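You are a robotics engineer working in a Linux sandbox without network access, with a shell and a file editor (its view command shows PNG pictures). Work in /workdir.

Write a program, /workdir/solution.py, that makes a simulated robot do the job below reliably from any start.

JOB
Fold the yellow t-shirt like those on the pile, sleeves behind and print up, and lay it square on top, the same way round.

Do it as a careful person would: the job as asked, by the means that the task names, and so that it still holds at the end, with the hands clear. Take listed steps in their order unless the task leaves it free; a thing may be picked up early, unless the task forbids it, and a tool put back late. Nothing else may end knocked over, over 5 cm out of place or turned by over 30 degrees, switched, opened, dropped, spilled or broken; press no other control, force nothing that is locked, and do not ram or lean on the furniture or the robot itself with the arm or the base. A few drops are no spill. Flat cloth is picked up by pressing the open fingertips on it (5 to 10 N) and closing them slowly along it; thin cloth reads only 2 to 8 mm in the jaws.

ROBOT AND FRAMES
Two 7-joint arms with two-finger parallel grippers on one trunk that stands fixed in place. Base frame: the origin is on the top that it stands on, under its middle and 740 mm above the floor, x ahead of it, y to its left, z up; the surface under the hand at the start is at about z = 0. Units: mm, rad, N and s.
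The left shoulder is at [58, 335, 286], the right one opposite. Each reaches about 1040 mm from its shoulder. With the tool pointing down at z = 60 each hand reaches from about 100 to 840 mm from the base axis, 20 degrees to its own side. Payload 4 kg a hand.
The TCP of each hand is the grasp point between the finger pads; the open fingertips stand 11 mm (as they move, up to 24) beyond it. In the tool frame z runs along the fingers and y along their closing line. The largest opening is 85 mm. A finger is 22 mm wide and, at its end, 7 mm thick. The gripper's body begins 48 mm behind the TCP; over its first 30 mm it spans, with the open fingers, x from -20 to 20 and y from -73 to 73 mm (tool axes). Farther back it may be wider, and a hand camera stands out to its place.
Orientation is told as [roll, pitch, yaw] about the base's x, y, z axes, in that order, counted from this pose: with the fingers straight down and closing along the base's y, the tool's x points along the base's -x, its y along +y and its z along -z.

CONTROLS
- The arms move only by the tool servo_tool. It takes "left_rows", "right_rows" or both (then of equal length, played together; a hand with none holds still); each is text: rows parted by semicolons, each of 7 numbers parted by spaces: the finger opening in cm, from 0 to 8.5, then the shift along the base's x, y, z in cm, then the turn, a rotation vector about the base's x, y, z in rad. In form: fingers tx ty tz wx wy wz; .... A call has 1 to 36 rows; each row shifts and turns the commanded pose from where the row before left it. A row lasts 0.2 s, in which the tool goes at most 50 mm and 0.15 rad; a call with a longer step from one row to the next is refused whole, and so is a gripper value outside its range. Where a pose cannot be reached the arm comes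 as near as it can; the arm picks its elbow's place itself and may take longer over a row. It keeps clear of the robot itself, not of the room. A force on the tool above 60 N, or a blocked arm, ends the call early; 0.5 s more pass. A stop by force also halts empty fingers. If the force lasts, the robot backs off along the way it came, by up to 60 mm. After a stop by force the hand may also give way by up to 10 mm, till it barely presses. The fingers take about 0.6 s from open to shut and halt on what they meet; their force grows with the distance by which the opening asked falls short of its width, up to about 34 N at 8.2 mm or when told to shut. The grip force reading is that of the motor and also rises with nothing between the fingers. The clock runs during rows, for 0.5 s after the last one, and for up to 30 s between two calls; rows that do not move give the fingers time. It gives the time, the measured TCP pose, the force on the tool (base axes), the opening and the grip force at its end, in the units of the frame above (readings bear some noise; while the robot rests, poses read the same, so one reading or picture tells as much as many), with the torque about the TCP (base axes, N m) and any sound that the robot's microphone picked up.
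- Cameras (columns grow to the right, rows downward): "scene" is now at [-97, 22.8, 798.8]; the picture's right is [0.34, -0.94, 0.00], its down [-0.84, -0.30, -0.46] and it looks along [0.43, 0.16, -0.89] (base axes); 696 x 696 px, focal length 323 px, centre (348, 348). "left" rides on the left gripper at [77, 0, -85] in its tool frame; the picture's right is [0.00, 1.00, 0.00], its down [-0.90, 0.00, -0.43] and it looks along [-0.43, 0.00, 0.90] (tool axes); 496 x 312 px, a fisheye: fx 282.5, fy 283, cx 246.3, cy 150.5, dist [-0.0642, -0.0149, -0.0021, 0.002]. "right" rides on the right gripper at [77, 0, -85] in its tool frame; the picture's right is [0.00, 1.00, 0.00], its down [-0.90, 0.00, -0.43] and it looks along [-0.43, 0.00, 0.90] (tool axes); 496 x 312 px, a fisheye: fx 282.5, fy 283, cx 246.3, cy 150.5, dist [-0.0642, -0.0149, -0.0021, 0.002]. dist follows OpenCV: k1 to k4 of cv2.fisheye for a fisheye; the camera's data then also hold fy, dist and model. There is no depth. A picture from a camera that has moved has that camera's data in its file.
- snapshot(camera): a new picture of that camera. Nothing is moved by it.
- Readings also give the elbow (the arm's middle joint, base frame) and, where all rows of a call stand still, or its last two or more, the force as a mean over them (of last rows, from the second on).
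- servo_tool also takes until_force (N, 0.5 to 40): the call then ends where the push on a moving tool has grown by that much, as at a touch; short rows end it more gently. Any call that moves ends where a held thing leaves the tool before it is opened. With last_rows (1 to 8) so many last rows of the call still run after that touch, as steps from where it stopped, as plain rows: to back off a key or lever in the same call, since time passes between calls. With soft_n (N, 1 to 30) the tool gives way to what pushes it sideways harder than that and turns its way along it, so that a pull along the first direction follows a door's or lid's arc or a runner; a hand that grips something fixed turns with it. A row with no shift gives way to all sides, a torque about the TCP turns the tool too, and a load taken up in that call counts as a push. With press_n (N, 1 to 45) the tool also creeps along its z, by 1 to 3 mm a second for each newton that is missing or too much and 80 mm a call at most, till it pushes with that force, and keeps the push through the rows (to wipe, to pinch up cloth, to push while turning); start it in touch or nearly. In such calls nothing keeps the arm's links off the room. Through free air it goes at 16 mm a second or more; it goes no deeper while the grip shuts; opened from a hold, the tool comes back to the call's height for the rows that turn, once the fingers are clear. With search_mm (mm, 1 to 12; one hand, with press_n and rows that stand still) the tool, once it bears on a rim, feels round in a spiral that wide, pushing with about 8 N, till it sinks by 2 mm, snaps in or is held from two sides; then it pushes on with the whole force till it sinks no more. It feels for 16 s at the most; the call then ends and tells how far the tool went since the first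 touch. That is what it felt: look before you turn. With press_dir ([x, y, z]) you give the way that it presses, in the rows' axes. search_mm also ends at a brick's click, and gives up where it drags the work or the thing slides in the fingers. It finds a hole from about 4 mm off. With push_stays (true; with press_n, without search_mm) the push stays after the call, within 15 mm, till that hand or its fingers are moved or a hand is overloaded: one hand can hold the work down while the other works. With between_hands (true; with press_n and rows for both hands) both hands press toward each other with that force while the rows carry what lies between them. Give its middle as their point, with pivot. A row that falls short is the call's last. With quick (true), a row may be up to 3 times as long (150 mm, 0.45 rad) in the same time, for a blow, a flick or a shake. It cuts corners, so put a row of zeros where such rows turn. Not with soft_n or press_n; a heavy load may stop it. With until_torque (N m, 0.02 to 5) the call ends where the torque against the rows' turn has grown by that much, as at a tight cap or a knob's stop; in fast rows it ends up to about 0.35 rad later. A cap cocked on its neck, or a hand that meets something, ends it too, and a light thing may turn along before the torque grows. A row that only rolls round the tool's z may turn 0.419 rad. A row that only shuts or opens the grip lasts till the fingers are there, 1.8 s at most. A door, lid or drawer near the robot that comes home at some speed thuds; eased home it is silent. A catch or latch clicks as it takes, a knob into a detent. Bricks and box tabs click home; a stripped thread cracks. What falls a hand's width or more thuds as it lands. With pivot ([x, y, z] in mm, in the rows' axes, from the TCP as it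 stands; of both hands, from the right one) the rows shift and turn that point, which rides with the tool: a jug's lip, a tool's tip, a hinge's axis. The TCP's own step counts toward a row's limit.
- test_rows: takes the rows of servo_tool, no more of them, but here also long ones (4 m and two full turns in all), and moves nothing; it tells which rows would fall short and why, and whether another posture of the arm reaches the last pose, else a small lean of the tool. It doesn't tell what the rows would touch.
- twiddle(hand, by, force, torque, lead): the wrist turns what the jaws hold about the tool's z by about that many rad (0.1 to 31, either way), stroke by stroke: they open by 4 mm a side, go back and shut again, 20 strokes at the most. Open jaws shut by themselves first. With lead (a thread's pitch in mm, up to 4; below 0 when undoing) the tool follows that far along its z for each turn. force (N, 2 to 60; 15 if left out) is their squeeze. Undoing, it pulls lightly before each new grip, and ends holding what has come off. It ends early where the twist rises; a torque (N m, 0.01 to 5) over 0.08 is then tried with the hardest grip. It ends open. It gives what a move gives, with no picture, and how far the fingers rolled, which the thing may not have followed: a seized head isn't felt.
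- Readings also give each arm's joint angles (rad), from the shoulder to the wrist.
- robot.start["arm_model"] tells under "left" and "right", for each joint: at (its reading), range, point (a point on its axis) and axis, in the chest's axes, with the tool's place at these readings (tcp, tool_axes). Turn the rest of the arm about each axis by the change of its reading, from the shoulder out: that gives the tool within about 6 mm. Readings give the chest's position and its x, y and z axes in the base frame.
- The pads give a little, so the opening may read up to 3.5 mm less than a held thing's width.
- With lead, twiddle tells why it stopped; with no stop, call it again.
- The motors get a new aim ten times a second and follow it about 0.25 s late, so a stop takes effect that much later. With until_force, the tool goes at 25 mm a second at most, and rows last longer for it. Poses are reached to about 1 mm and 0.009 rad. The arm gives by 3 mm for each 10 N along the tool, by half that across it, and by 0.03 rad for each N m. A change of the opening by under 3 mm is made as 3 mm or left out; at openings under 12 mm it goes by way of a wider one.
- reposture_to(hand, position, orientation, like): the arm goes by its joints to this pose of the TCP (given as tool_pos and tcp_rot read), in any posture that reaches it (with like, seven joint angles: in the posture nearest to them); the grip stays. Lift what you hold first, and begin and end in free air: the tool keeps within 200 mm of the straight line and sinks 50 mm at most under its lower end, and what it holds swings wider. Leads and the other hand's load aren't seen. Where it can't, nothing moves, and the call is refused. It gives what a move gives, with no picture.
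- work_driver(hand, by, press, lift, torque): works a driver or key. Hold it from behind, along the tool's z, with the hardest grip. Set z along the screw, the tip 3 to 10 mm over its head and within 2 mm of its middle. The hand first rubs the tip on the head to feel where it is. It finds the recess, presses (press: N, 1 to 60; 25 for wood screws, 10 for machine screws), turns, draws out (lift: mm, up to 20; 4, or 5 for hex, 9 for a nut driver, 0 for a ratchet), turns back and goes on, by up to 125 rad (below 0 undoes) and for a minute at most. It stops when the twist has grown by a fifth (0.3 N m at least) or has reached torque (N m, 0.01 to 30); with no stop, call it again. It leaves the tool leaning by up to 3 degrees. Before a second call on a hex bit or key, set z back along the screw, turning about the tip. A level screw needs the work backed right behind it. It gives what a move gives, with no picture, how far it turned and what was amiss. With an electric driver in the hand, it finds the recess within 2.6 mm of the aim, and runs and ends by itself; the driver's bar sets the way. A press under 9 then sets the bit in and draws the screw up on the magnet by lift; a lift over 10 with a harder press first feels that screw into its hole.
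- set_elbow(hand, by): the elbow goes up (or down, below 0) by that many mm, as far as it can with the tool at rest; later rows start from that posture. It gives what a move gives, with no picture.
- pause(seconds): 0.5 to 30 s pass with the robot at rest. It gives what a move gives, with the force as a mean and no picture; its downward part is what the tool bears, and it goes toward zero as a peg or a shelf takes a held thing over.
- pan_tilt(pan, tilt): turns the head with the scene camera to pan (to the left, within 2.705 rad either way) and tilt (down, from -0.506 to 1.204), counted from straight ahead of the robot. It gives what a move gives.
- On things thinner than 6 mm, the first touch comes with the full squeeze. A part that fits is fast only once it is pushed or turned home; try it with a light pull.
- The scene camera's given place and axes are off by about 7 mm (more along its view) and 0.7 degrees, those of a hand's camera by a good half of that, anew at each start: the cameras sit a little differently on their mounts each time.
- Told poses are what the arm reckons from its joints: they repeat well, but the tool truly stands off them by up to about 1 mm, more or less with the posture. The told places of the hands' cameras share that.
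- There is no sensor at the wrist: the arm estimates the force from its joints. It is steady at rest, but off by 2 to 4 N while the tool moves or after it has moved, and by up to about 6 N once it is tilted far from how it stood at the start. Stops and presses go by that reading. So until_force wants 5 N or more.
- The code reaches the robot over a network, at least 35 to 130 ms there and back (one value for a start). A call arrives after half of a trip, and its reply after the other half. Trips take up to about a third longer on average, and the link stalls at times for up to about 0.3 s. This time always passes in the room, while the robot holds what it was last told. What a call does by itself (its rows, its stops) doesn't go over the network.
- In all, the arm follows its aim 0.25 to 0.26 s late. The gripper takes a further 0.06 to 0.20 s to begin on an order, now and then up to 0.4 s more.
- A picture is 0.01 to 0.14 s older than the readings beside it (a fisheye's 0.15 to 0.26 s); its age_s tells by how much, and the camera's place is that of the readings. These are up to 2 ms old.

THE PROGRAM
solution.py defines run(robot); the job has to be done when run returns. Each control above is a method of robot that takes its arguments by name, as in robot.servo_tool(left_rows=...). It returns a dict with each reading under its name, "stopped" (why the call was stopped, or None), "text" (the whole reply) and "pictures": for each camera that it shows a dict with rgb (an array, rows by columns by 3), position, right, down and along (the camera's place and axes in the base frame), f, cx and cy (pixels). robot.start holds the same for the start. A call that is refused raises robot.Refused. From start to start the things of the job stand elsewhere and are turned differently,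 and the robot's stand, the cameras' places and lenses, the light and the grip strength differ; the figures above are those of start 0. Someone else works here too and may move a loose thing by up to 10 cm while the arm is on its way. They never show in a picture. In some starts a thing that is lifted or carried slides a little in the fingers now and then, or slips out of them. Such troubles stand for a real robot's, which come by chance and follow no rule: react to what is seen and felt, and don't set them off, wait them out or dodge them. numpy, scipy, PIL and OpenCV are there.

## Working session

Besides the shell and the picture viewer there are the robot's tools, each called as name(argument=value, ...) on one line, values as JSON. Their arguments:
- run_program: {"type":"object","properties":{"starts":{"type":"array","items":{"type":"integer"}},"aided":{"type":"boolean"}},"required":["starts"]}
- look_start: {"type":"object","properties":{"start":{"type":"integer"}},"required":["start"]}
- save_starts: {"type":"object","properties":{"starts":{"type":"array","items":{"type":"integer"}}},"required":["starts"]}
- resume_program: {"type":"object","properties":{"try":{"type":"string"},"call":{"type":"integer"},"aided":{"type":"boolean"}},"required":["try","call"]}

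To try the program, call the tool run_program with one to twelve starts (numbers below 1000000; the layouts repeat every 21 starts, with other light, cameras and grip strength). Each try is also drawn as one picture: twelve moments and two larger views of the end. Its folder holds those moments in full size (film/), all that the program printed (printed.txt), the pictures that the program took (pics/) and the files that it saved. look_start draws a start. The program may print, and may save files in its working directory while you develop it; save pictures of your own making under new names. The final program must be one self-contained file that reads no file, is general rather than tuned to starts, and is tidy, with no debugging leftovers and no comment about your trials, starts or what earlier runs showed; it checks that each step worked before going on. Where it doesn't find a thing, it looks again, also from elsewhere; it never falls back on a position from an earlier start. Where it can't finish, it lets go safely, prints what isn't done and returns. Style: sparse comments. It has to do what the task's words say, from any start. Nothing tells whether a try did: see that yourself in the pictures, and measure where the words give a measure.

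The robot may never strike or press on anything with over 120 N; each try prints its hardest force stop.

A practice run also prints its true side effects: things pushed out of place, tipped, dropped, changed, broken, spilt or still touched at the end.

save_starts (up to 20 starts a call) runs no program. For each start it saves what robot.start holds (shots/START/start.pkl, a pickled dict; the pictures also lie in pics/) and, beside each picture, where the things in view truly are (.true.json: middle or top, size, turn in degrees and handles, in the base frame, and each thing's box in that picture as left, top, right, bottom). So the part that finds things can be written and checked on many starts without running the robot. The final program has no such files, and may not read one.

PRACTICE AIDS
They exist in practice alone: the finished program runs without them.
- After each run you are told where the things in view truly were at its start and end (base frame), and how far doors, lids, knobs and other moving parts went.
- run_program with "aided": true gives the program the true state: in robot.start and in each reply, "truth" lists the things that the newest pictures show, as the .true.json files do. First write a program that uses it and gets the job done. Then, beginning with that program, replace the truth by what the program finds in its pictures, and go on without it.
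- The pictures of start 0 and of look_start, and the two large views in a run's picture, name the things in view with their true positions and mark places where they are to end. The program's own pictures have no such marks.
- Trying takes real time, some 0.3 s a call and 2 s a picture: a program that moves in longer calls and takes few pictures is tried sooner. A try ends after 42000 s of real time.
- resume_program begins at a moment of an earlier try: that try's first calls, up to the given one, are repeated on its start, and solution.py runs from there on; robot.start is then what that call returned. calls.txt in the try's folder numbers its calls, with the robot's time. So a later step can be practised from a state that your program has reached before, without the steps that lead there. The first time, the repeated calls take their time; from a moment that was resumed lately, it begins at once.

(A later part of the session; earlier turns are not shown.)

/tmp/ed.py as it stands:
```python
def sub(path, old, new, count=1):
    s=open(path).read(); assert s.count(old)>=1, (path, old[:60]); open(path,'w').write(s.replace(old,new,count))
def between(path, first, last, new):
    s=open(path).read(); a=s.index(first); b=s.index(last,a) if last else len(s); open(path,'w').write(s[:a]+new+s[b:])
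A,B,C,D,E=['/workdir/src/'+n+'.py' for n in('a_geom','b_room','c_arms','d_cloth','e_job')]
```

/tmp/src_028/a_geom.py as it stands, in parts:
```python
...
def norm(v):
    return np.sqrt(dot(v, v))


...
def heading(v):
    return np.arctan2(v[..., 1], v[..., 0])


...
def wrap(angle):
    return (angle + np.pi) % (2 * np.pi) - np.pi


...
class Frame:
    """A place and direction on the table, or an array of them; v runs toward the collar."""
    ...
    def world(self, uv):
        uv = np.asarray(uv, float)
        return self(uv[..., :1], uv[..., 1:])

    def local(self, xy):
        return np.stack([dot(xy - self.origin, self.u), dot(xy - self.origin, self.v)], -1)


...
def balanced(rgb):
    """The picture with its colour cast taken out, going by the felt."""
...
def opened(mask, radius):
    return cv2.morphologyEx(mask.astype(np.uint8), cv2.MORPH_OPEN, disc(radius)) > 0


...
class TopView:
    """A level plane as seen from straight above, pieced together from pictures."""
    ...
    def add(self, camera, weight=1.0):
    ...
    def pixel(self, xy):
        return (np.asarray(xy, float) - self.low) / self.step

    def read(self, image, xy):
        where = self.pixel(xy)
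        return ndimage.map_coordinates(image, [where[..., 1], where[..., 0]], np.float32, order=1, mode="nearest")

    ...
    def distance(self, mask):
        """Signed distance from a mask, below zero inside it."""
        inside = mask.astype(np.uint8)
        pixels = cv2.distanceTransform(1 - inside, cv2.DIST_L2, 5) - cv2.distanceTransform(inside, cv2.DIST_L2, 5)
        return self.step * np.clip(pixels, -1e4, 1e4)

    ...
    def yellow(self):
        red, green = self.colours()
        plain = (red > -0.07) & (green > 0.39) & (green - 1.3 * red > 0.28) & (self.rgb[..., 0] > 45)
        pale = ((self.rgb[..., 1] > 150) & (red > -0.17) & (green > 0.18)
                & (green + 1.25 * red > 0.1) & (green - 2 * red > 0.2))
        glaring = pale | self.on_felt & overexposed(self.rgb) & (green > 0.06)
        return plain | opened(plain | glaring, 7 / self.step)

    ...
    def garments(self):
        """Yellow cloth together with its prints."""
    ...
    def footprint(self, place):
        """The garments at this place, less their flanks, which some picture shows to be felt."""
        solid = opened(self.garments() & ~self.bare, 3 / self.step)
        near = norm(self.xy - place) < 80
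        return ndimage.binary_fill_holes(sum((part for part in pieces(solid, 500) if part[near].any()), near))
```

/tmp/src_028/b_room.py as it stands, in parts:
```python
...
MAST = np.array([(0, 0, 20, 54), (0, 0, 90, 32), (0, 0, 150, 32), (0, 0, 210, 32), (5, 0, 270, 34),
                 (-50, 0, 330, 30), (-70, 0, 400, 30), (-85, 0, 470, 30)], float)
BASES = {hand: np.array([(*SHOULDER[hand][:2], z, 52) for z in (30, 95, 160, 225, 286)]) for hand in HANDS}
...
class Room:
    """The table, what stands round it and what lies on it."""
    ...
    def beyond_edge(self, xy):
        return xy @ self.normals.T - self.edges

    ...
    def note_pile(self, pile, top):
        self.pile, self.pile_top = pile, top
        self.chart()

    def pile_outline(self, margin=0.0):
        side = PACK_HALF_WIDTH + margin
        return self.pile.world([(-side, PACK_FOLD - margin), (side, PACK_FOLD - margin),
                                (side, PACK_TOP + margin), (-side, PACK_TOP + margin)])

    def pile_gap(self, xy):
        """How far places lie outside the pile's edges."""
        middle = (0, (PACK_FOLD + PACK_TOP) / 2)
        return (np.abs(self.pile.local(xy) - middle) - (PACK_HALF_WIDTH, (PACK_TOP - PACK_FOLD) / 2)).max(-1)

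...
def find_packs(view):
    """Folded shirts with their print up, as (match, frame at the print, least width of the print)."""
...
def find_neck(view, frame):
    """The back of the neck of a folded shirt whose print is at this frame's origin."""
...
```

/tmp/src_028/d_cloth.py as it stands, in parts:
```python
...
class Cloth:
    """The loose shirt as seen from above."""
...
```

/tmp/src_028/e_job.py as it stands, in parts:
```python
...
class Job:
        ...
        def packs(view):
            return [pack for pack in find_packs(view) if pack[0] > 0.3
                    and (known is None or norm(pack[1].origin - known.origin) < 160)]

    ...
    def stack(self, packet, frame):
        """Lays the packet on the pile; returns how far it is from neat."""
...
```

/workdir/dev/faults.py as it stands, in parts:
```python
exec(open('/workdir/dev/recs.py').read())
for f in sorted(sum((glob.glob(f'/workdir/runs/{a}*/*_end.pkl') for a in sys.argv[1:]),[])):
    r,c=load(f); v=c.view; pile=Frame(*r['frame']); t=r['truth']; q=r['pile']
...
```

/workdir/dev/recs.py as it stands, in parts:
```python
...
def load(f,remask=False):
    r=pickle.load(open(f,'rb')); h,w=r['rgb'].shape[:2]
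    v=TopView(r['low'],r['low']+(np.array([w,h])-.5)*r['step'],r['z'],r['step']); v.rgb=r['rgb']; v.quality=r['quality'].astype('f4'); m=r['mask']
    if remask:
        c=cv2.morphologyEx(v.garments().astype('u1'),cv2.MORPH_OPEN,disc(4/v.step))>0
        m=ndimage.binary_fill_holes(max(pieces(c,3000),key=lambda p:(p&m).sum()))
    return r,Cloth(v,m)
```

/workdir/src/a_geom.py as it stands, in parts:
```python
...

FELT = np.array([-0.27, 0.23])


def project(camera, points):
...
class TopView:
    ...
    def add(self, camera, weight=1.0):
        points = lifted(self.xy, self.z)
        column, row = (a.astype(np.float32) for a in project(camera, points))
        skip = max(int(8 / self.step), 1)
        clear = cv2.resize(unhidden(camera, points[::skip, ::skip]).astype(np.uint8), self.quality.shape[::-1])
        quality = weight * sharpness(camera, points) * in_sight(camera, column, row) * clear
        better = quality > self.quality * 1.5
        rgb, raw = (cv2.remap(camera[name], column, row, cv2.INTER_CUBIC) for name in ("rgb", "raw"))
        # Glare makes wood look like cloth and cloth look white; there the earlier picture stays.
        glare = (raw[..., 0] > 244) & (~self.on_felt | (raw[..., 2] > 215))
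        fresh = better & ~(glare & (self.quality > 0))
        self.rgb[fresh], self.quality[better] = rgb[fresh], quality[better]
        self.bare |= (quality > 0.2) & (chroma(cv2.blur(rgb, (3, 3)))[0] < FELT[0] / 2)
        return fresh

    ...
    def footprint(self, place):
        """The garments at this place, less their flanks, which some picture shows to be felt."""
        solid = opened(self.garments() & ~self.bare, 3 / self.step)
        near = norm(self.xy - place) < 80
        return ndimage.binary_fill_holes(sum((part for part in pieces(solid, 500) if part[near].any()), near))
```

```bash
cd /workdir && cat dev/spy.py
```

```text
# ======== dev only
import os, re, time, pickle, traceback
LOG=open('log.txt','w',buffering=1); T0=time.time(); S={'n':0,'truth':None,'k':0,'t':0}
np.set_printoptions(precision=1,suppress=True,linewidth=200)
def log(*a): print(*a,file=LOG)
def variant(): return int(re.search(r'start(\d+)',os.getcwd()).group(1))//21
class Spy:
    def __init__(s,r): s.r=r; s.start=r.start; s.Refused=r.Refused; s.arms=None; s.note(r.start)
    def note(s,o):
        for t in o.get('truth') or []:
            if 'souvenir' in t['name']: S['truth']=t
            elif 'folded' in t['name'] and t['centre'][2]>20: S['pile']=t
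    def __getattr__(s,n):
        def f(**k):
            try: o=getattr(s.r,n)(**k)
            except s.Refused as e: log('  REFUSED',n,str(e)[:200]); raise
            S['n']+=1; s.note(o)
            if n=='test_rows':
                S['text']=o['text']
                if 'fall short' in o['text']: log(f"  [{S['n']}] test:",re.sub(r'row \d+(, \d+)+','rows',o['text'])[:300].replace('\n',' / '))
            elif n=='reposture_to': log(f"  [{S['n']}] repos {k['hand']} q3 {s.arms.joints(k['hand'])[2]:.2f} -> {o[k['hand']+'_joint angles'][2]:.2f}",o['stopped'] or '')
            elif n=='servo_tool':
                S['t']=o['time']; d=''
                if s.arms:
                    s.arms.reading=o
                    for h in HANDS:
                        if h+'_rows' in k:
                            p=s.arms.pose(h); e=norm(arm_balls(h,p)[ELBOW]-o[h+'_elbow'])
                            d+=f" {h[0]}:{p[:3].round().astype(int)} y{p[3]-azimuth(h,p):.1f} q7 {o[h+'_joint angles'][6]:.1f} l{p[4:6]} el{e:.0f} w{o[h+'_width']} F{norm(np.array(o[h+'_wrist_force'])):.0f}"
                rows=max(v.count(';')+1 for a,v in k.items() if a.endswith('_rows'))
                log(f"  [{S['n']}] t={o['time']} ({time.time()-T0:.0f}) {rows}{'q' if k.get('quick') else 'p' if k.get('press_n') else ''}"+d,('STOPPED '+str(o['stopped'])) if o['stopped'] else '')
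            return o
        return f
def wrap_(owner,name,before=None,after=None):
    f=getattr(owner,name) if not isinstance(owner,dict) else owner[name]
    def g(*a,**k):
        if before: before(*a,**k)
        t=time.process_time()
        try: r=f(*a,**k)
        except (ValueError,IndexError,cv2.error) as e:
            if not getattr(e,'told',0): log(traceback.format_exc()); e.told=1
            raise
        except (Setback,Stuck) as e:
            if not getattr(e,'told',0): log('!!',name,type(e).__name__,e); e.told=1
            raise
        S['cpu']=time.process_time()-t
        if after: after(r,*a,**k)
        return r
    if isinstance(owner,dict): owner[name]=g
    else: setattr(owner,name,g)
def keep(view,name,centre,mask=None):
    S['k']+=1; c=view.pixel(centre).astype(int); R=280
    lo=np.maximum(c-R,0); sl=np.s_[lo[1]:lo[1]+2*R,lo[0]:lo[0]+2*R]
    S['last']=f"{S['k']:02d}_{name}"
    S['rec']=dict(rgb=view.rgb[sl],quality=view.quality[sl].astype('f2'),mask=None if mask is None else mask[sl],low=view.low+lo*view.step,step=view.step,z=view.z,truth=S['truth'],pile=S.get('pile'),call=S['n'],marks=[])
    save()
def save(): pickle.dump(S['rec'],open(S['last']+'.pkl','wb'))
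def saw_shirt(c,job,*a):
    keep(c.view,'shirt',c.centre,c.mask); t=S['truth']
    log(f"SHIRT {S['last']} call {S['n']} t={S['t']} centre {c.centre} area {c.mask.sum()*c.view.step**2/1000:.0f} up {c.face_up}",*( [np.array(t[k]).astype(int).tolist() for k in('own_corners','neck')]+[t['top_z']] if t else []))
def saw_pile(v,job):
    if v is None: return log('PILE not found')
    p=job.room.pile; t=S.get('pile'); m=find_packs(v)[0]
    if job.planned_for is None: keep(v,'pile',p.origin)
    log(f"PILE {p(0,36)} {np.degrees(p.angle):.1f} match {m[0]:.2f} r {m[2]:.1f}",*([ 'off',p.local(np.array(t['centre'][:2])),round(np.degrees(wrap(np.radians(t['yaw']+90)-p.angle)),1)] if t else []))
def planned(r,arms,*a,**k):
    costs=np.minimum(S.pop('costs',[]),999).round().astype(int)
    if S.get('dry'): return S['dry'].append(('x' if r is None else f'{r.cost:.0f}')+'!'*S.pop('nos',0))
    if r is None: return log('PLAN none',costs)
    log(f"PLAN call {S['n']} cpu {S['cpu']:.1f}",*[f"{h[0]} {g.at} -> {rt[-5][:2]} maxlean {norm(r.paths[h][:,4:6]).max():.2f}" for h,(g,rt) in r.errand.items()],'costs',r.cost.round(),costs)
    if 'rec' in S: S['rec']['marks']+=[(h,g.at,g.out,rt[-5][:2]) for h,(g,rt) in r.errand.items()]; save()
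def tested(ok,arms,paths):
    if ok: return
    S['nos']=S.get('nos',0)+1; S['k2']=S.get('k2',0)+1
    if S['k2']<60: pickle.dump((paths,{h:arms.joints(h) for h in HANDS},S.get('text')),open(f"no{S['k2']:02d}.pk",'wb'))
wrap_(Arms,'in_reach',after=tested)
G=globals()
wrap_(Job,'see_shirt',after=saw_shirt); wrap_(Job,'see_pile',after=saw_pile); wrap_(G,'choose_plan',after=planned)
wrap_(G,'choose_plan',before=lambda *a,**k:S.update(costs=[]))
wrap_(Arms,'joined',after=lambda r,*a:S.setdefault('costs',[]).append(r[0]))
wrap_(Job,'take_bearings',after=lambda r,j:log('ROOM',j.room.edges,j.room.open*1,'shift',j.scene_shift,'home',*[h[:2] for h in j.arms.home.values()],f"cpu {S['cpu']:.1f}"))
wrap_(Job,'hauls',before=lambda c,o,l:log('==',{450:'t1',340:'t2'}.get(l,'hem'),'call',S['n'],'\nLAY',*[f"{x[0]:.1f}:{x[3].origin.round()}@{np.degrees(wrap(x[3].angle)):.0f}" for x in o[:3]]))
Job.hauls=staticmethod(Job.hauls)
for n_ in('fold','side_folds','half_folds','stackings','pat'): wrap_(Job,n_,before=lambda *a,n_=n_,**k:S.get('dry') or log('==',n_,'call',S['n']))
def rehearsed(r,job,c,f,lim):
    log('SPOT' if S.get('choosing') else '== can',f"{r:.0f}/{min(lim,999):.0f}",f.origin.round(),f"@{np.degrees(wrap(f.angle)):.0f} place {job.layout.place_cost(f):.0f}",*S.pop('dry')[1:],f"cpu {S['cpu']:.0f}")
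wrap_(Job,'rehearse',before=lambda *a:S.update(dry=[''],nos=0),after=rehearsed)
wrap_(Job,'choose_spots',before=lambda *a:S.update(choosing=1),after=lambda *a:(S.update(choosing=0),log('CHOSEN cpu',round(S['cpu']),'two',a[1].two_handed,'pile cost',a[1].layout.pile_cost())))
wrap_(Cloth,'fit',after=lambda r,*a:log('  fit',r[0].origin,f"{np.degrees(r[0].angle):.1f} miss {r[1].min():.0f}..{r[1].max():.0f}"))
_init=Arms.__init__
def _i(s,r): _init(s,r); r.arms=s
Arms.__init__=_i
def last_look(job):
    p=job.room.pile
    v=job.survey(lambda v:p.world(grid(np.arange(-120,121,30),np.arange(-100,171,30))),56,380,3); keep(v,'end',p(0,36))
    S['rec']['frame']=(p.origin,p.angle); save(); log('END',S['truth'])
wrap_(Job,'survey',after=lambda v,*a,**k:S.update(view=v))
def judged(r,job,before):
    p=job.room.pile; v=S['view']; keep(v,'end',p(0,36),v.footprint(p.origin)); S['rec']['frame']=(p.origin,p.angle); S['rec']['before']=before.xy[before.footprint(p.origin)][::1]; save()
    t=S['truth']; q=S.get('pile'); d=''
    if t and q:
        f=Frame(q['centre'][:2],np.radians(q['yaw']+90)); loc=lambda k:f.local(np.array(t[k])[...,:2]).round().astype(int).tolist()
        d=f"box {loc('corners')} own {loc('own_corners')} neck {loc('neck')} top {t['top_z']}"
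    log(f"== RESULT {S['last']} fault {r:.2f}",p.local(job.laid_at.origin),round(np.degrees(wrap(job.laid_at.angle-p.angle)),1),d)
wrap_(Job,'fault',after=judged)
wrap_(G,'carry_out'); wrap_(Job,'take_off',before=lambda *a:log('== O call',S['n']))
def too_long(*a):
    if time.time()-T0>LIMIT: raise Stuck('dev time limit')
LIMIT=6500
wrap_(Job,'watch_pile',before=too_long); wrap_(Job,'step')
_run=run
def run(robot):
    try: _run(Spy(robot))
    except Exception as e: log(traceback.format_exc()); print('CRASH',repr(e)[:200])
    log('DONE t',S['t'],'real',round(time.time()-T0))
```

```bash
cd /workdir && cat > dev/true28.py <<'EOF'
import sys; sys.path.insert(0,'/workdir'); from solution import *
T={
1000:([254,-133,55],[[354,-117,43],[317,-199,47],[276,-185,56],[305,-101,54]],[363,-173,43],[263,-134],-105),
1001:([318,371,54],[[218,361,53],[246,438,57],[316,392,54],[285,395,60]],[212,409,43],[296,380],75),
1002:([306,514,54],[[206,473,49],[219,581,43],[289,540,48],[245,505,52]],[196,517,43],[288,517],87),
1003:([151,-146,59],[[219,-130,43],[222,-188,43],[184,-172,54],[209,-132,54]],[283,-145,43],[176,-151],-89),
1004:([298,415,53],[[232,353,50],[193,435,44],[256,390,47],[253,420,54]],[188,371,43],[286,404],106),
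1005:([308,409,55],[[230,381,49],[240,435,46],[248,423,56],[243,418,53]],[186,416,43],[293,411],90),
1006:([234,-509,54],[[320,-532,50],[294,-593,47],[261,-532,51],[273,-488,51]],[334,-552,43],[242,-519],-117),
1007:([236,-167,54],[[312,-125,45],[318,-206,46],[259,-201,56],[275,-102,54]],[359,-170,43],[248,-177],-90),
1008:([282,439,53],[[188,376,48],[178,462,62],[245,465,51],[252,421,51]],[174,428,53],[257,442],99),
1009:([254,-119,54],[[342,-127,46],[294,-180,59],[269,-170,51],[296,-110,53]],[358,-170,38],[255,-114],-118),
1010:([241,-81,55],[[299,-16,51],[330,-86,48],[275,-98,51],[242,-30,53]],[347,-48,43],[245,-82],-70),
1011:([412,-444,56],[[385,-349,45],[502,-383,47],[430,-389,65],[421,-404,47]],[444,-337,43],[412,-425],-18)}
if __name__=='__main__':
  for k,(m,c,n,p,a) in T.items():
    F=Frame(p,np.radians(a+90)); L=lambda x:F.local(np.array(x,float)[...,:2]).round().astype(int).tolist()
    print(k,'mid',L(m),'corners',L(c),'neck',L(n),n[2])
EOF
python3 dev/true28.py; cat runs/028_start1000/pics/992_right.json | cut -c1-900; cat runs/028_start1000/printed.txt | head; cat dev/recs.py
```

```text
1000 mid [-1, -9] corners [[40, 83], [-49, 69], [-46, 26], [43, 32]] neck [-12, 107] 43
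1001 mid [3, -24] corners [[39, 70], [-43, 63], [-17, -16], [-12, 15]] neck [-6, 89] 43
1002 mid [2, -18] corners [[48, 80], [-60, 72], [-23, 0], [14, 42]] neck [5, 92] 43
1003 mid [5, -25] corners [[20, 43], [-38, 45], [-21, 8], [18, 33]] neck [4, 107] 43
1004 mid [-7, -15] corners [[34, 66], [-55, 81], [5, 33], [-24, 27]] neck [5, 103] 43
1005 mid [2, -15] corners [[30, 63], [-24, 53], [-12, 45], [-7, 50]] neck [-5, 107] 43
1006 mid [5, -12] corners [[24, 75], [-42, 80], [-3, 23], [42, 14]] neck [12, 97] 43
1007 mid [10, -12] corners [[52, 64], [-29, 70], [-24, 11], [75, 27]] neck [7, 111] 43
1008 mid [7, -24] corners [[54, 78], [-32, 75], [-25, 8], [20, 8]] neck [1, 84] 53
1009 mid [-5, 1] corners [[29, 83], [-40, 65], [-43, 39], [23, 34]] neck [-1, 117] 38
1010 mid [2, -3] corners [[44, 73], [-33, 79], [-25, 23], [50, 15]] neck [-3, 107] 43
1011 mid [-6, -18] corners [[49, 64], [-73, 68], [-6, 40], [-2, 23]] neck [-3, 94] 43
{"position": [409.9, 187.0, 426.3], "right": [0.4399, -0.8879, -0.1349], "down": [-0.8575, -0.4599, 0.2309], "along": [-0.2671, 0.0141, -0.9635], "f": 282.5, "cx": 246.3, "cy": 150.5, "fy": 283.0, "dist": [-0.0642, -0.0149, -0.0021, 0.002], "model": "fisheye", "age_s": 0.165}
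The shirt does not lie square on the pile; folding it anew.
The shirt does not lie square on the pile; folding it anew.
The shirt does not lie square on the pile; folding it anew.
The shirt does not lie square on the pile; folding it anew.
The shirt does not lie square on the pile; folding it anew.
The shirt does not lie square on the pile; folding it anew.
The shirt is not neatly folded on the pile: it lies there, but not square
import glob,pickle,sys,os
exec(''.join(open(f).read() for f in sorted(glob.glob('/workdir/src/*.py'))))
np.set_printoptions(precision=1,suppress=True,linewidth=200)
def load(f,remask=False):
    r=pickle.load(open(f,'rb')); h,w=r['rgb'].shape[:2]
    v=TopView(r['low'],r['low']+(np.array([w,h])-.5)*r['step'],r['z'],r['step']); v.rgb=r['rgb']; v.quality=r['quality'].astype('f4'); m=r['mask']
    if remask:
        c=cv2.morphologyEx(v.garments().astype('u1'),cv2.MORPH_OPEN,disc(4/v.step))>0
        m=ndimage.binary_fill_holes(max(pieces(c,3000),key=lambda p:(p&m).sum()))
    return r,Cloth(v,m)
```

View /workdir/runs/028_start1000/film.png

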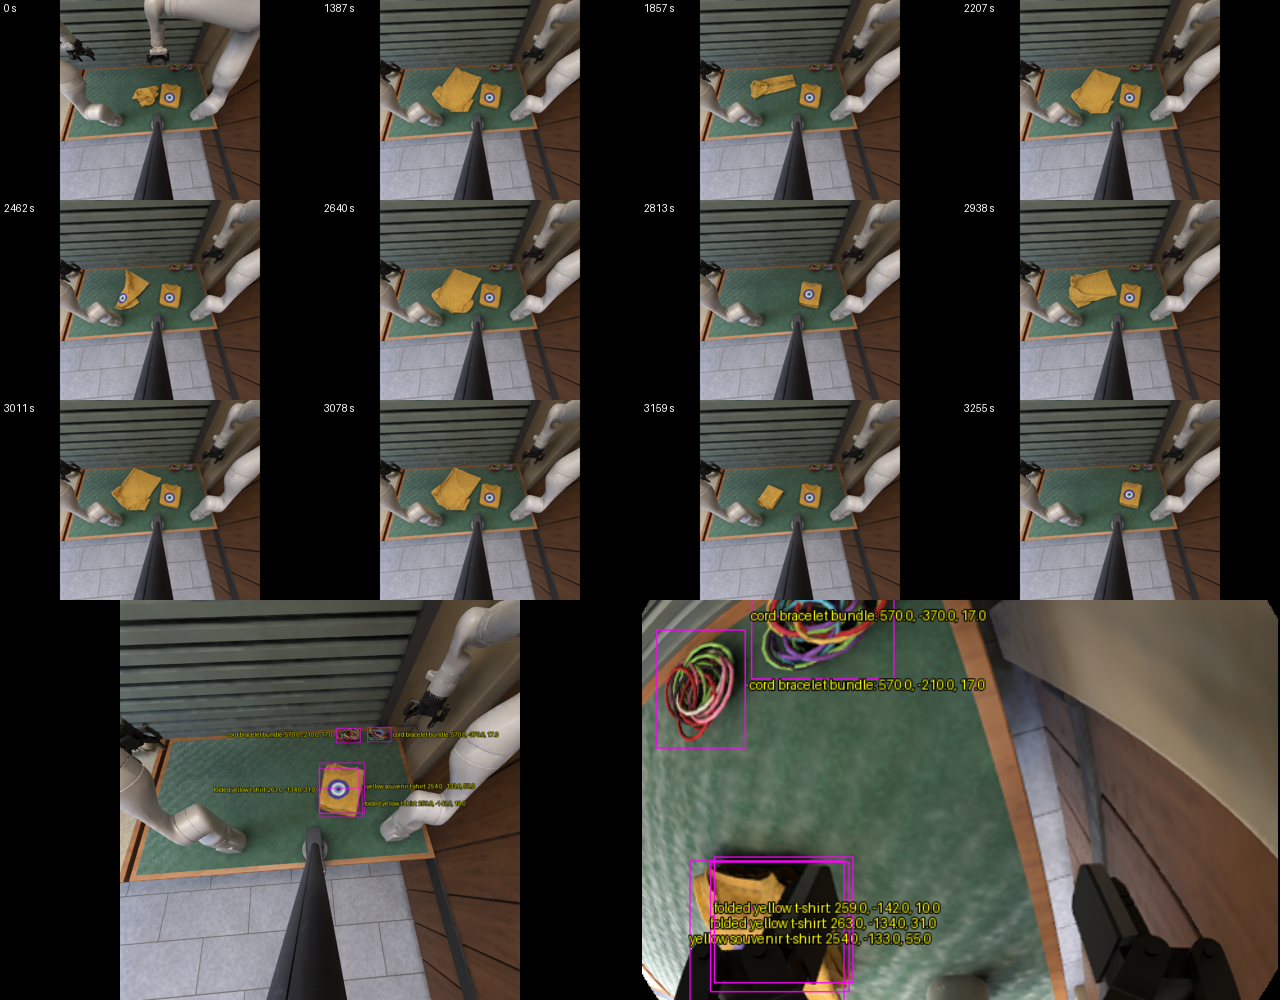

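```bash
cd /workdir && cat > dev/replay.py <<'EOF'
# rebuilds the surveys of a final-build try from its pics/
exec(open('/workdir/dev/recs.py').read())
import json
from PIL import Image
def pic(f):
    c=json.load(open(f[:-3]+'json')); raw=np.array(Image.open(f).convert('RGB'))
    for k in('position','right','down','along'): c[k]=np.array(c[k],float)
    return dict(c,raw=raw,rgb=balanced(raw),robot=np.vstack([MAST,*BASES.values()]))
def surveys(d):
    fs=sorted(glob.glob(d+'/pics/*.png'),key=lambda f:int(os.path.basename(f).split('_')[0])); out=[]
    for f in fs:
        if os.path.basename(f).startswith('000'): continue
        if 'scene' in f: out.append([f])
        else: out[-1].append(f)
    return [s for s in out if len(s)>1]
def num(f): return int(os.path.basename(f).split('_')[0])
def build(room,s,z,low=None,high=None):
    v=TopView(room.low if low is None else low,room.high if high is None else high,z,1.25); v.on_felt=room.beyond_edge(v.xy).max(-1)<-4
    v.add(pic(s[0]),.2)
    for f in s[1:]: v.add(pic(f),1)
    return v
def crop(v,F,sc,u=(-140,140),w=(185,-115)):
    U,V=np.meshgrid(np.arange(u[0],u[1],1/sc),np.arange(w[0],w[1],-1/sc)); P=v.pixel(F.world(np.stack([U,V],-1))).astype('f4')
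    return cv2.remap(v.rgb[...,::-1].copy(),P[...,0],P[...,1],cv2.INTER_CUBIC), lambda p:((F.local(np.array(p,float)[...,:2])-(u[0],w[0]))*(sc,-sc)).round().astype('i4')
def sheet(ims,cols,name='a'):
    ims=list(ims)
    while len(ims)%cols: ims.append(ims[0]*0)
    cv2.imwrite(f'/workdir/v/{name}.png',np.vstack([np.hstack(ims[i:i+cols]) for i in range(0,len(ims),cols)]))
def lays(d):
    """(room, [(before survey, packet survey, fault survey)])"""
    cache=d+'/lays.pk'
    S=surveys(d); first=sorted(glob.glob(d+'/pics/*_scene.png'),key=num)[:2]; room=Room([pic(f) for f in first])
    if os.path.exists(cache): return room,S,pickle.load(open(cache,'rb'))
    v=build(room,S[0],42); pile=find_packs(v)[0][1]; room.note_pile(pile,42); out=[]; on=[]
    for i,s in enumerate(S):
        t=TopView(room.low,room.high,10,4); t.add(pic(s[0])); loose=(t.yellow()&(room.pile_gap(t.xy)>60)&(room.beyond_edge(t.xy).max(-1)<-10)).sum()*16
        on.append(loose<5000 and i>2)
        if on[-1] and not on[-2]: out.append(i)
    pickle.dump((pile.origin,pile.angle,out,on),open(cache,'wb')); return room,S,(pile.origin,pile.angle,out,on)
def terms(room,before,view):
    pile=room.pile; packs=[p for p in find_packs(view) if norm(p[1].origin-pile.origin)<120]
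    if not packs: return None
    _,rough,pw=packs[0]; neck=find_neck(view,Frame(rough.origin,pile.angle)); own=Frame(rough.origin,heading(neck-rough.origin))
    rim=Cloth(view,view.footprint(own.origin)).rim; bp=own.local(rim[before.read(before.distance(before.footprint(pile.origin)),rim)>6])
    return dict(poke=(np.abs(bp-(0,22))-(88,118)).max(initial=0)/16,rim=room.pile_gap(rim).max()/22,pu=pile.local(own.origin)[0]/16,pv=(pile.local(own.origin)[1]-6)/25,
      nu=pile.local(neck)[0]/22,nv=(pile.local(neck)[1]-130)/22,ang=wrap(own.angle-pile.angle)/.17,pw=(96-pw)/13),rim,neck,own
if __name__=='__main__':
    sc=float(sys.argv[1]); ims=[]; last=sys.argv[3]=='last'
    for a in sys.argv[3+last:]:
      for d in sorted(glob.glob(f'/workdir/runs/{a}')):
        room,S,(o,ang,L,on)=lays(d)
        for i in L[-1:] if last else L:
            before=build(room,S[i-1],42,o-280,o+280); room.note_pile([p for p in find_packs(before) if norm(p[1].origin-o)<160][0][1],42)
            for j in [len(S)-1] if last else [i]:
                v=build(room,S[j],62,o-280,o+280); r=terms(room,before,v); im,px=crop(v,room.pile,sc)
                cv2.polylines(im,[px(room.pile_outline())],True,(255,255,255),1); name=f"{d.split('start')[1]}/{num(S[j][0])}"
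                if r:
                    t,rim,neck,own=r; cv2.polylines(im,[px(rim)],True,(0,0,255),1); cv2.circle(im,tuple(px(neck).tolist()),3,(255,255,255),-1)
                    k=max(t,key=lambda k:abs(t[k]) if k not in('pw','rim','poke') else t[k]); print(name,' '.join(f'{a} {b:.2f}' for a,b in t.items())); name+=f' {k} {t[k]:.2f}'
                cv2.putText(im,name,(3,14),0,.5,(255,255,255),1); ims.append(im)
    sheet(ims,int(sys.argv[2]))
EOF
time python3 dev/replay.py 1.4 4 028_start1000 028_start1003
```

```text
1000/197 poke 0.42 rim 0.26 pu 0.60 pv 0.06 nu 0.51 nv 0.14 ang 0.07 pw 0.27
1000/358 poke 0.52 rim 0.50 pu 0.35 pv 0.04 nu 0.35 nv 0.13 ang 0.10 pw 0.46
1000/710 poke 0.76 rim 0.95 pu 0.81 pv 0.11 nu 0.98 nv 0.26 ang 0.40 pw 0.41
1000/897 poke 0.55 rim 0.96 pu 0.52 pv 0.12 nu 0.67 nv 0.14 ang 0.30 pw 0.56
1000/1081 poke 0.21 rim 0.90 pu 0.11 pv -0.04 nu 0.43 nv 0.15 ang 0.35 pw 0.17
1000/1274 poke 0.44 rim 0.92 pu 0.72 pv -0.05 nu 0.52 nv 0.08 ang 0.00 pw 0.37
1000/1480 poke 0.42 rim 0.90 pu 0.55 pv -0.07 nu 0.11 nv 0.12 ang -0.29 pw 0.46
1003/250 poke 1.38 rim 1.13 pu -0.80 pv 0.37 nu -0.24 nv 0.54 ang 0.35 pw 0.72
1003/498 poke 2.11 rim 1.38 pu -0.47 pv 0.52 nu 0.41 nv 0.49 ang 0.79 pw 0.72
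1003/1009 poke 3.14 rim 0.83 pu 0.35 pv 0.37 nu 1.32 nv 0.39 ang 1.11 pw 0.79
1003/1189 poke 1.24 rim 0.96 pu -0.10 pv 0.34 nu -0.32 nv 0.47 ang -0.26 pw 0.97
1003/1575 poke 1.37 rim 0.41 pu 0.89 pv 0.05 nu 0.21 nv 0.11 ang -0.45 pw 0.79
real	0m25.872s
user	0m24.989s
sys	0m0.866s
```

View /workdir/v/a.png

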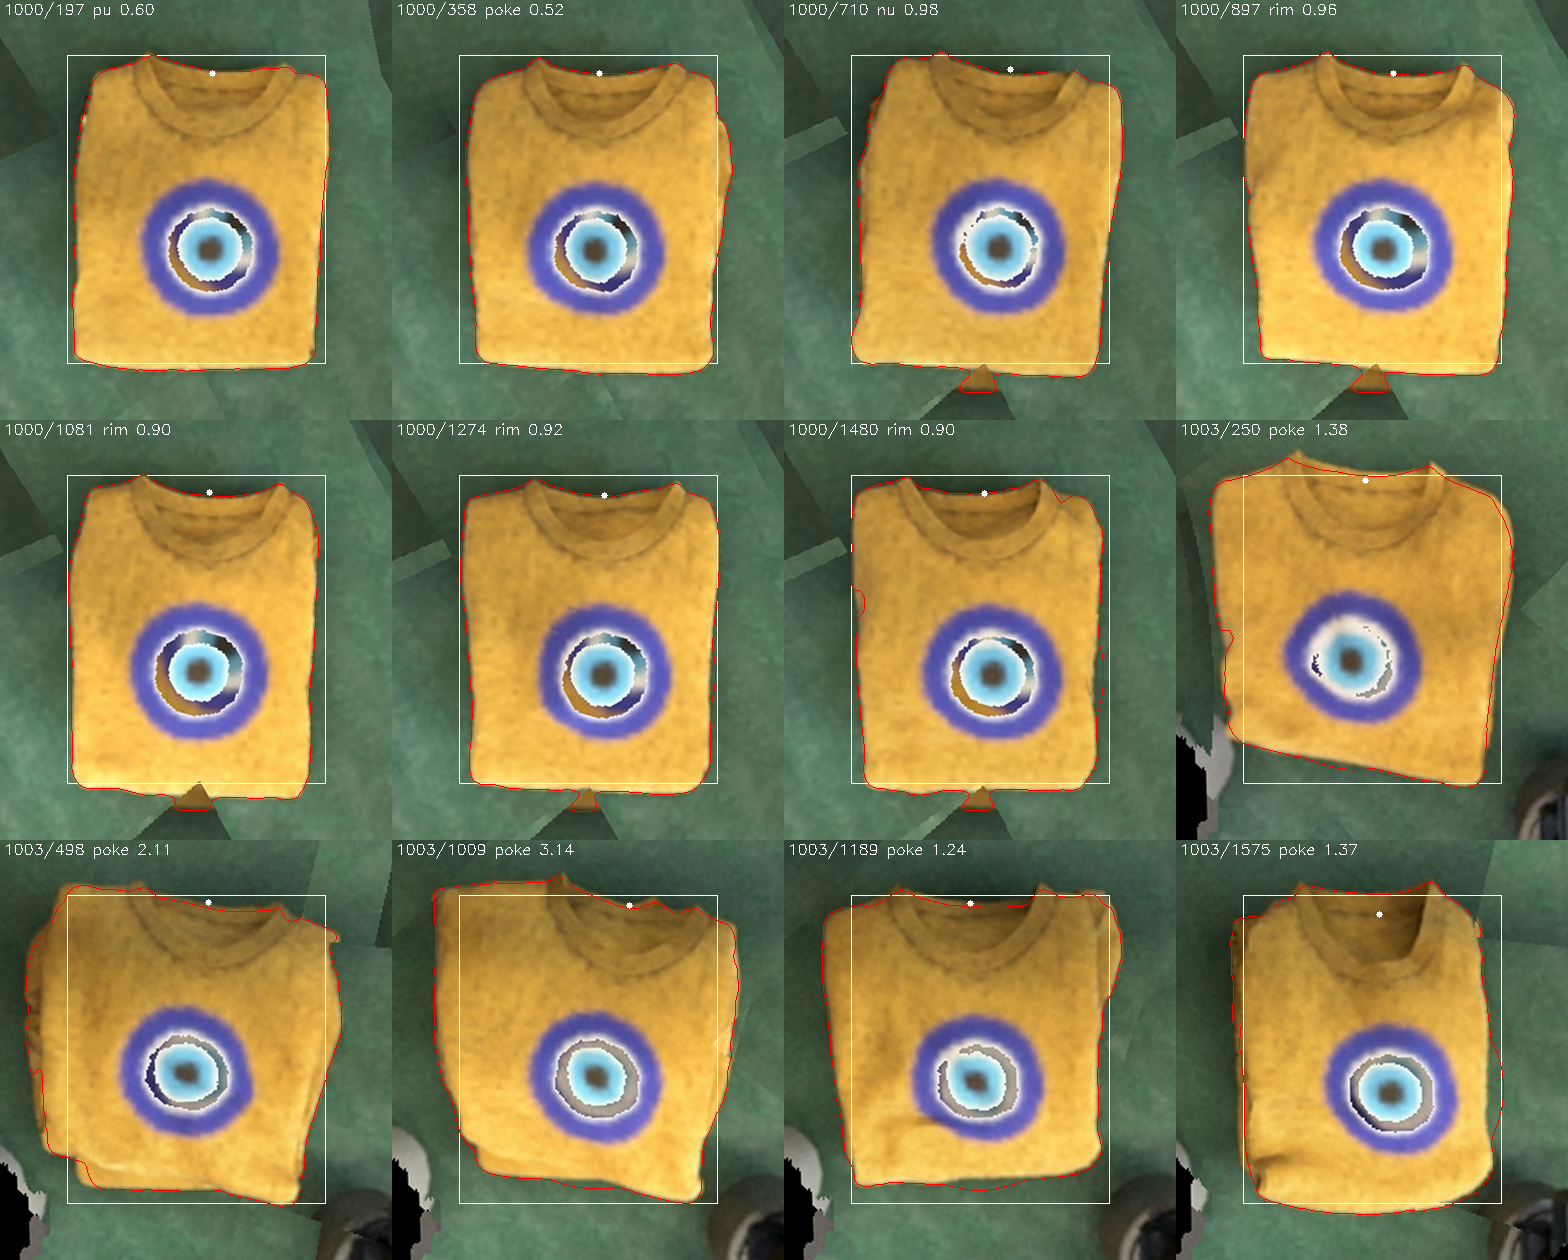

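```bash
cd /workdir && sed -n 175,215p runs/028_start1000/calls.txt | tr '\n' ';'; echo; ls runs/028_start1000/pics | grep png | sort -n | awk -F_ '$1>170 && $1<240' | tr '\n' ' '; tail -20 runs/028_start1000/calls.txt | tr '\n' ';'
```

```text
175 371.4 s servo_tool;176 373.1 s servo_tool;177 374.5 s servo_tool;178 376.2 s servo_tool;179 377.8 s servo_tool;180 378.9 s servo_tool;181 380.4 s servo_tool;182 381.3 s servo_tool;183 382.9 s servo_tool;184 383.9 s servo_tool;185 385.2 s servo_tool;186 386.2 s servo_tool;187 387.8 s servo_tool;188 388.7 s servo_tool;189 390.1 s servo_tool;190 391.0 s servo_tool;191 392.6 s servo_tool;192 393.6 s servo_tool;193 394.9 s servo_tool;194 395.9 s servo_tool;195 397.4 s servo_tool;196 398.6 s servo_tool;197 401.9 s servo_tool;198 401.9 s snapshot;199 404.1 s servo_tool;200 404.2 s snapshot;201 406.7 s servo_tool;202 406.7 s snapshot;203 409.3 s servo_tool;204 410.0 s test_rows;205 413.2 s servo_tool;206 414.1 s servo_tool;207 416.7 s servo_tool;208 420.4 s servo_tool;209 421.4 s servo_tool;210 425.3 s servo_tool;211 426.9 s servo_tool;212 430.0 s servo_tool;213 430.1 s snapshot;214 430.3 s snapshot;215 433.1 s servo_tool;
179_scene.png 181_right.png 183_scene.png 185_left.png 197_scene.png 199_right.png 201_right.png 230_scene.png 232_right.png 234_right.png 1454 3229.1 s servo_tool;1455 3230.5 s servo_tool;1456 3231.5 s servo_tool;1457 3233.0 s servo_tool;1458 3234.0 s servo_tool;1459 3235.4 s servo_tool;1460 3236.3 s servo_tool;1461 3237.9 s servo_tool;1462 3238.9 s servo_tool;1463 3240.2 s servo_tool;1464 3241.2 s servo_tool;1465 3242.8 s servo_tool;1466 3243.8 s servo_tool;1467 3248.0 s servo_tool;1468 3248.1 s snapshot;1469 3250.3 s servo_tool;1470 3250.3 s snapshot;1471 3252.8 s servo_tool;1472 3252.8 s snapshot;1473 3255.1 s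 servo_tool;
```

```bash
cd /workdir && cat > /tmp/r1.py <<'EOF'
import sys
__name__='x'
exec(open('/workdir/dev/replay.py').read())
d='/workdir/runs/028_start1000'; room,S,(o,ang,L,on)=lays(d); ims=[]
close=build(room,S[0],42); far=TopView(room.low,room.high,42,1.25)
for f in sorted(glob.glob(d+'/pics/*_scene.png'),key=num)[:3:2]: far.add(pic(f))
weight = ((close.quality > 0.2) & (far.quality > 0))[::2, ::2].astype(np.float32)
near_yellow, far_yellow = (view.yellow()[::2, ::2].astype(np.float32) * 2 - 1 for view in (close, far))
fits = cv2.matchTemplate(far_yellow * (far.quality > 0)[::2, ::2], (near_yellow * weight)[16:-16, 16:-16], cv2.TM_CCORR)
shift=np.r_[(16 - np.array(cv2.minMaxLoc(fits)[3])) * 2 * close.step,0]; print(shift)
_p=pic
def pic(f):
    c=_p(f)
    if 'scene' in f: c['position']=c['position']+shift
    return c
for i in L[:4]:
    before=build(room,S[i-1],42); room.note_pile([p for p in find_packs(before) if norm(p[1].origin-o)<160][0][1],42)
    im,px=crop(before,room.pile,1.2); cv2.polylines(im,[px(Cloth(before,before.footprint(room.pile.origin)).rim)],True,(0,0,255),1); ims.append(im)
    for j in (i,i+1):
        v=build(room,S[j],62); t,rim,neck,own=terms(room,before,v); im,px=crop(v,room.pile,1.2); cv2.polylines(im,[px(rim)],True,(0,0,255),1); ims.append(im)
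        print([num(f) for f in S[j]],' '.join(f'{a} {b:.2f}' for a,b in t.items()))
sheet(ims,6)
EOF
python3 /tmp/r1.py
```

```text
[-12.5 -15.    0. ]
[197, 199, 201] poke 0.48 rim 0.25 pu 0.60 pv 0.06 nu 0.51 nv 0.14 ang 0.07 pw 0.25
[230, 232, 234] poke 1.01 rim 1.32 pu 0.78 pv 0.11 nu 0.66 nv 0.21 ang 0.10 pw 0.42
[358, 360, 362, 364] poke 0.52 rim 0.49 pu 0.35 pv 0.04 nu 0.35 nv 0.13 ang 0.10 pw 0.46
[392, 394, 396] poke 0.96 rim 1.28 pu 0.34 pv 0.12 nu 0.39 nv 0.20 ang 0.14 pw 0.45
[710, 712, 714] poke 1.08 rim 1.33 pu 0.81 pv 0.12 nu 0.92 nv 0.27 ang 0.34 pw 0.45
[741, 743, 745] poke 1.24 rim 1.33 pu 0.87 pv 0.21 nu 0.95 nv 0.25 ang 0.33 pw 0.60
[897, 899, 901] poke 1.08 rim 1.33 pu 0.52 pv 0.13 nu 0.69 nv 0.15 ang 0.33 pw 0.56
[928, 930, 932] poke 1.12 rim 1.33 pu 0.64 pv 0.15 nu 0.79 nv 0.02 ang 0.35 pw 0.57
```

View /workdir/v/a.png

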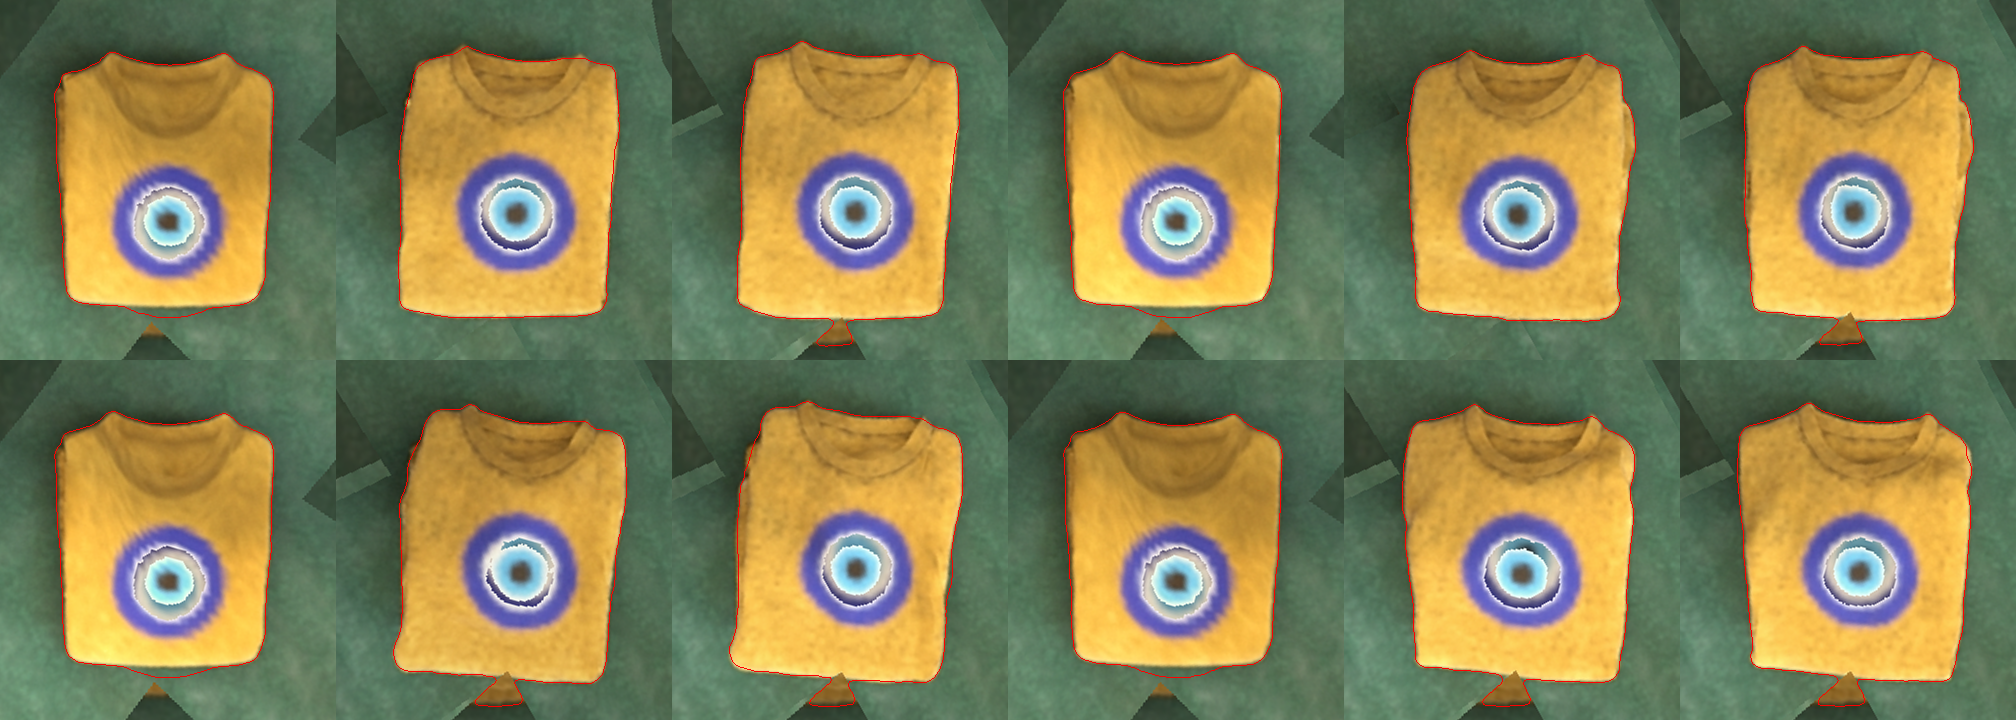

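```bash
cd /workdir && cat > /tmp/e29.py <<'EOF'
exec(open('/tmp/ed.py').read())
sub(A, '''        """The garments at this place, less their flanks, which some picture shows to be felt."""
        solid = opened(self.garments() & ~self.bare, 3 / self.step)
''', '''        """The garments at this place as seen from close by, less their flanks, which some picture shows to be felt."""
        solid = opened(self.garments() & ~self.bare & (self.quality > CLOSE), 3 / self.step)
''')
sub(A, '''(quality > 0.2) & (chroma''', '''(quality > CLOSE) & (chroma''')
sub(A, '''FELT = np.array([-0.27, 0.23])
''', '''FELT = np.array([-0.27, 0.23])
CLOSE = 0.2
''')
sub(E, '''(close.quality > 0.2)''', '''(close.quality > CLOSE)''')
EOF
python3 /tmp/e29.py; python3 dev/replay.py 1.5 4 last '028_start*'
```

```text
1000/1511 poke 0.32 rim 0.48 pu 0.59 pv -0.04 nu 0.17 nv 0.09 ang -0.26 pw 0.43
1001/281 poke 0.59 rim 0.51 pu 0.05 pv -0.44 nu -0.45 nv -0.37 ang -0.49 pw 0.85
1002/439 poke 0.20 rim 0.56 pu 0.71 pv -0.37 nu -0.08 nv -0.24 ang -0.60 pw 0.49
1003/1575 poke 1.37 rim 0.41 pu 0.89 pv 0.05 nu 0.21 nv 0.11 ang -0.45 pw 0.79
1004/727 poke 0.10 rim 0.40 pu 0.06 pv 0.05 nu 0.09 nv 0.12 ang 0.05 pw 0.75
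1005/441 poke 0.39 rim 0.44 pu -0.39 pv 0.01 nu -0.24 nv 0.08 ang 0.05 pw 0.37
1006/258 poke 0.35 rim 0.44 pu 0.30 pv -0.32 nu 0.34 nv -0.16 ang 0.12 pw 0.53
1007/235 poke 0.55 rim 0.48 pu 0.06 pv 0.11 nu -0.09 nv 0.27 ang -0.13 pw 0.46
1008/944 poke 0.64 rim 0.86 pu 0.46 pv -0.79 nu 0.23 nv -0.75 ang -0.10 pw 0.74
1009/401 poke 0.00 rim 0.24 pu -0.31 pv 0.59 nu -0.18 nv 0.88 ang 0.04 pw 0.56
1010/1156 poke 0.92 rim 0.51 pu -1.03 pv 0.50 nu -0.70 nv 0.37 ang 0.06 pw 0.75
1011/1216 poke 0.93 rim 0.64 pu -0.37 pv -0.15 nu -0.02 nv -0.11 ang 0.26 pw 0.56
```

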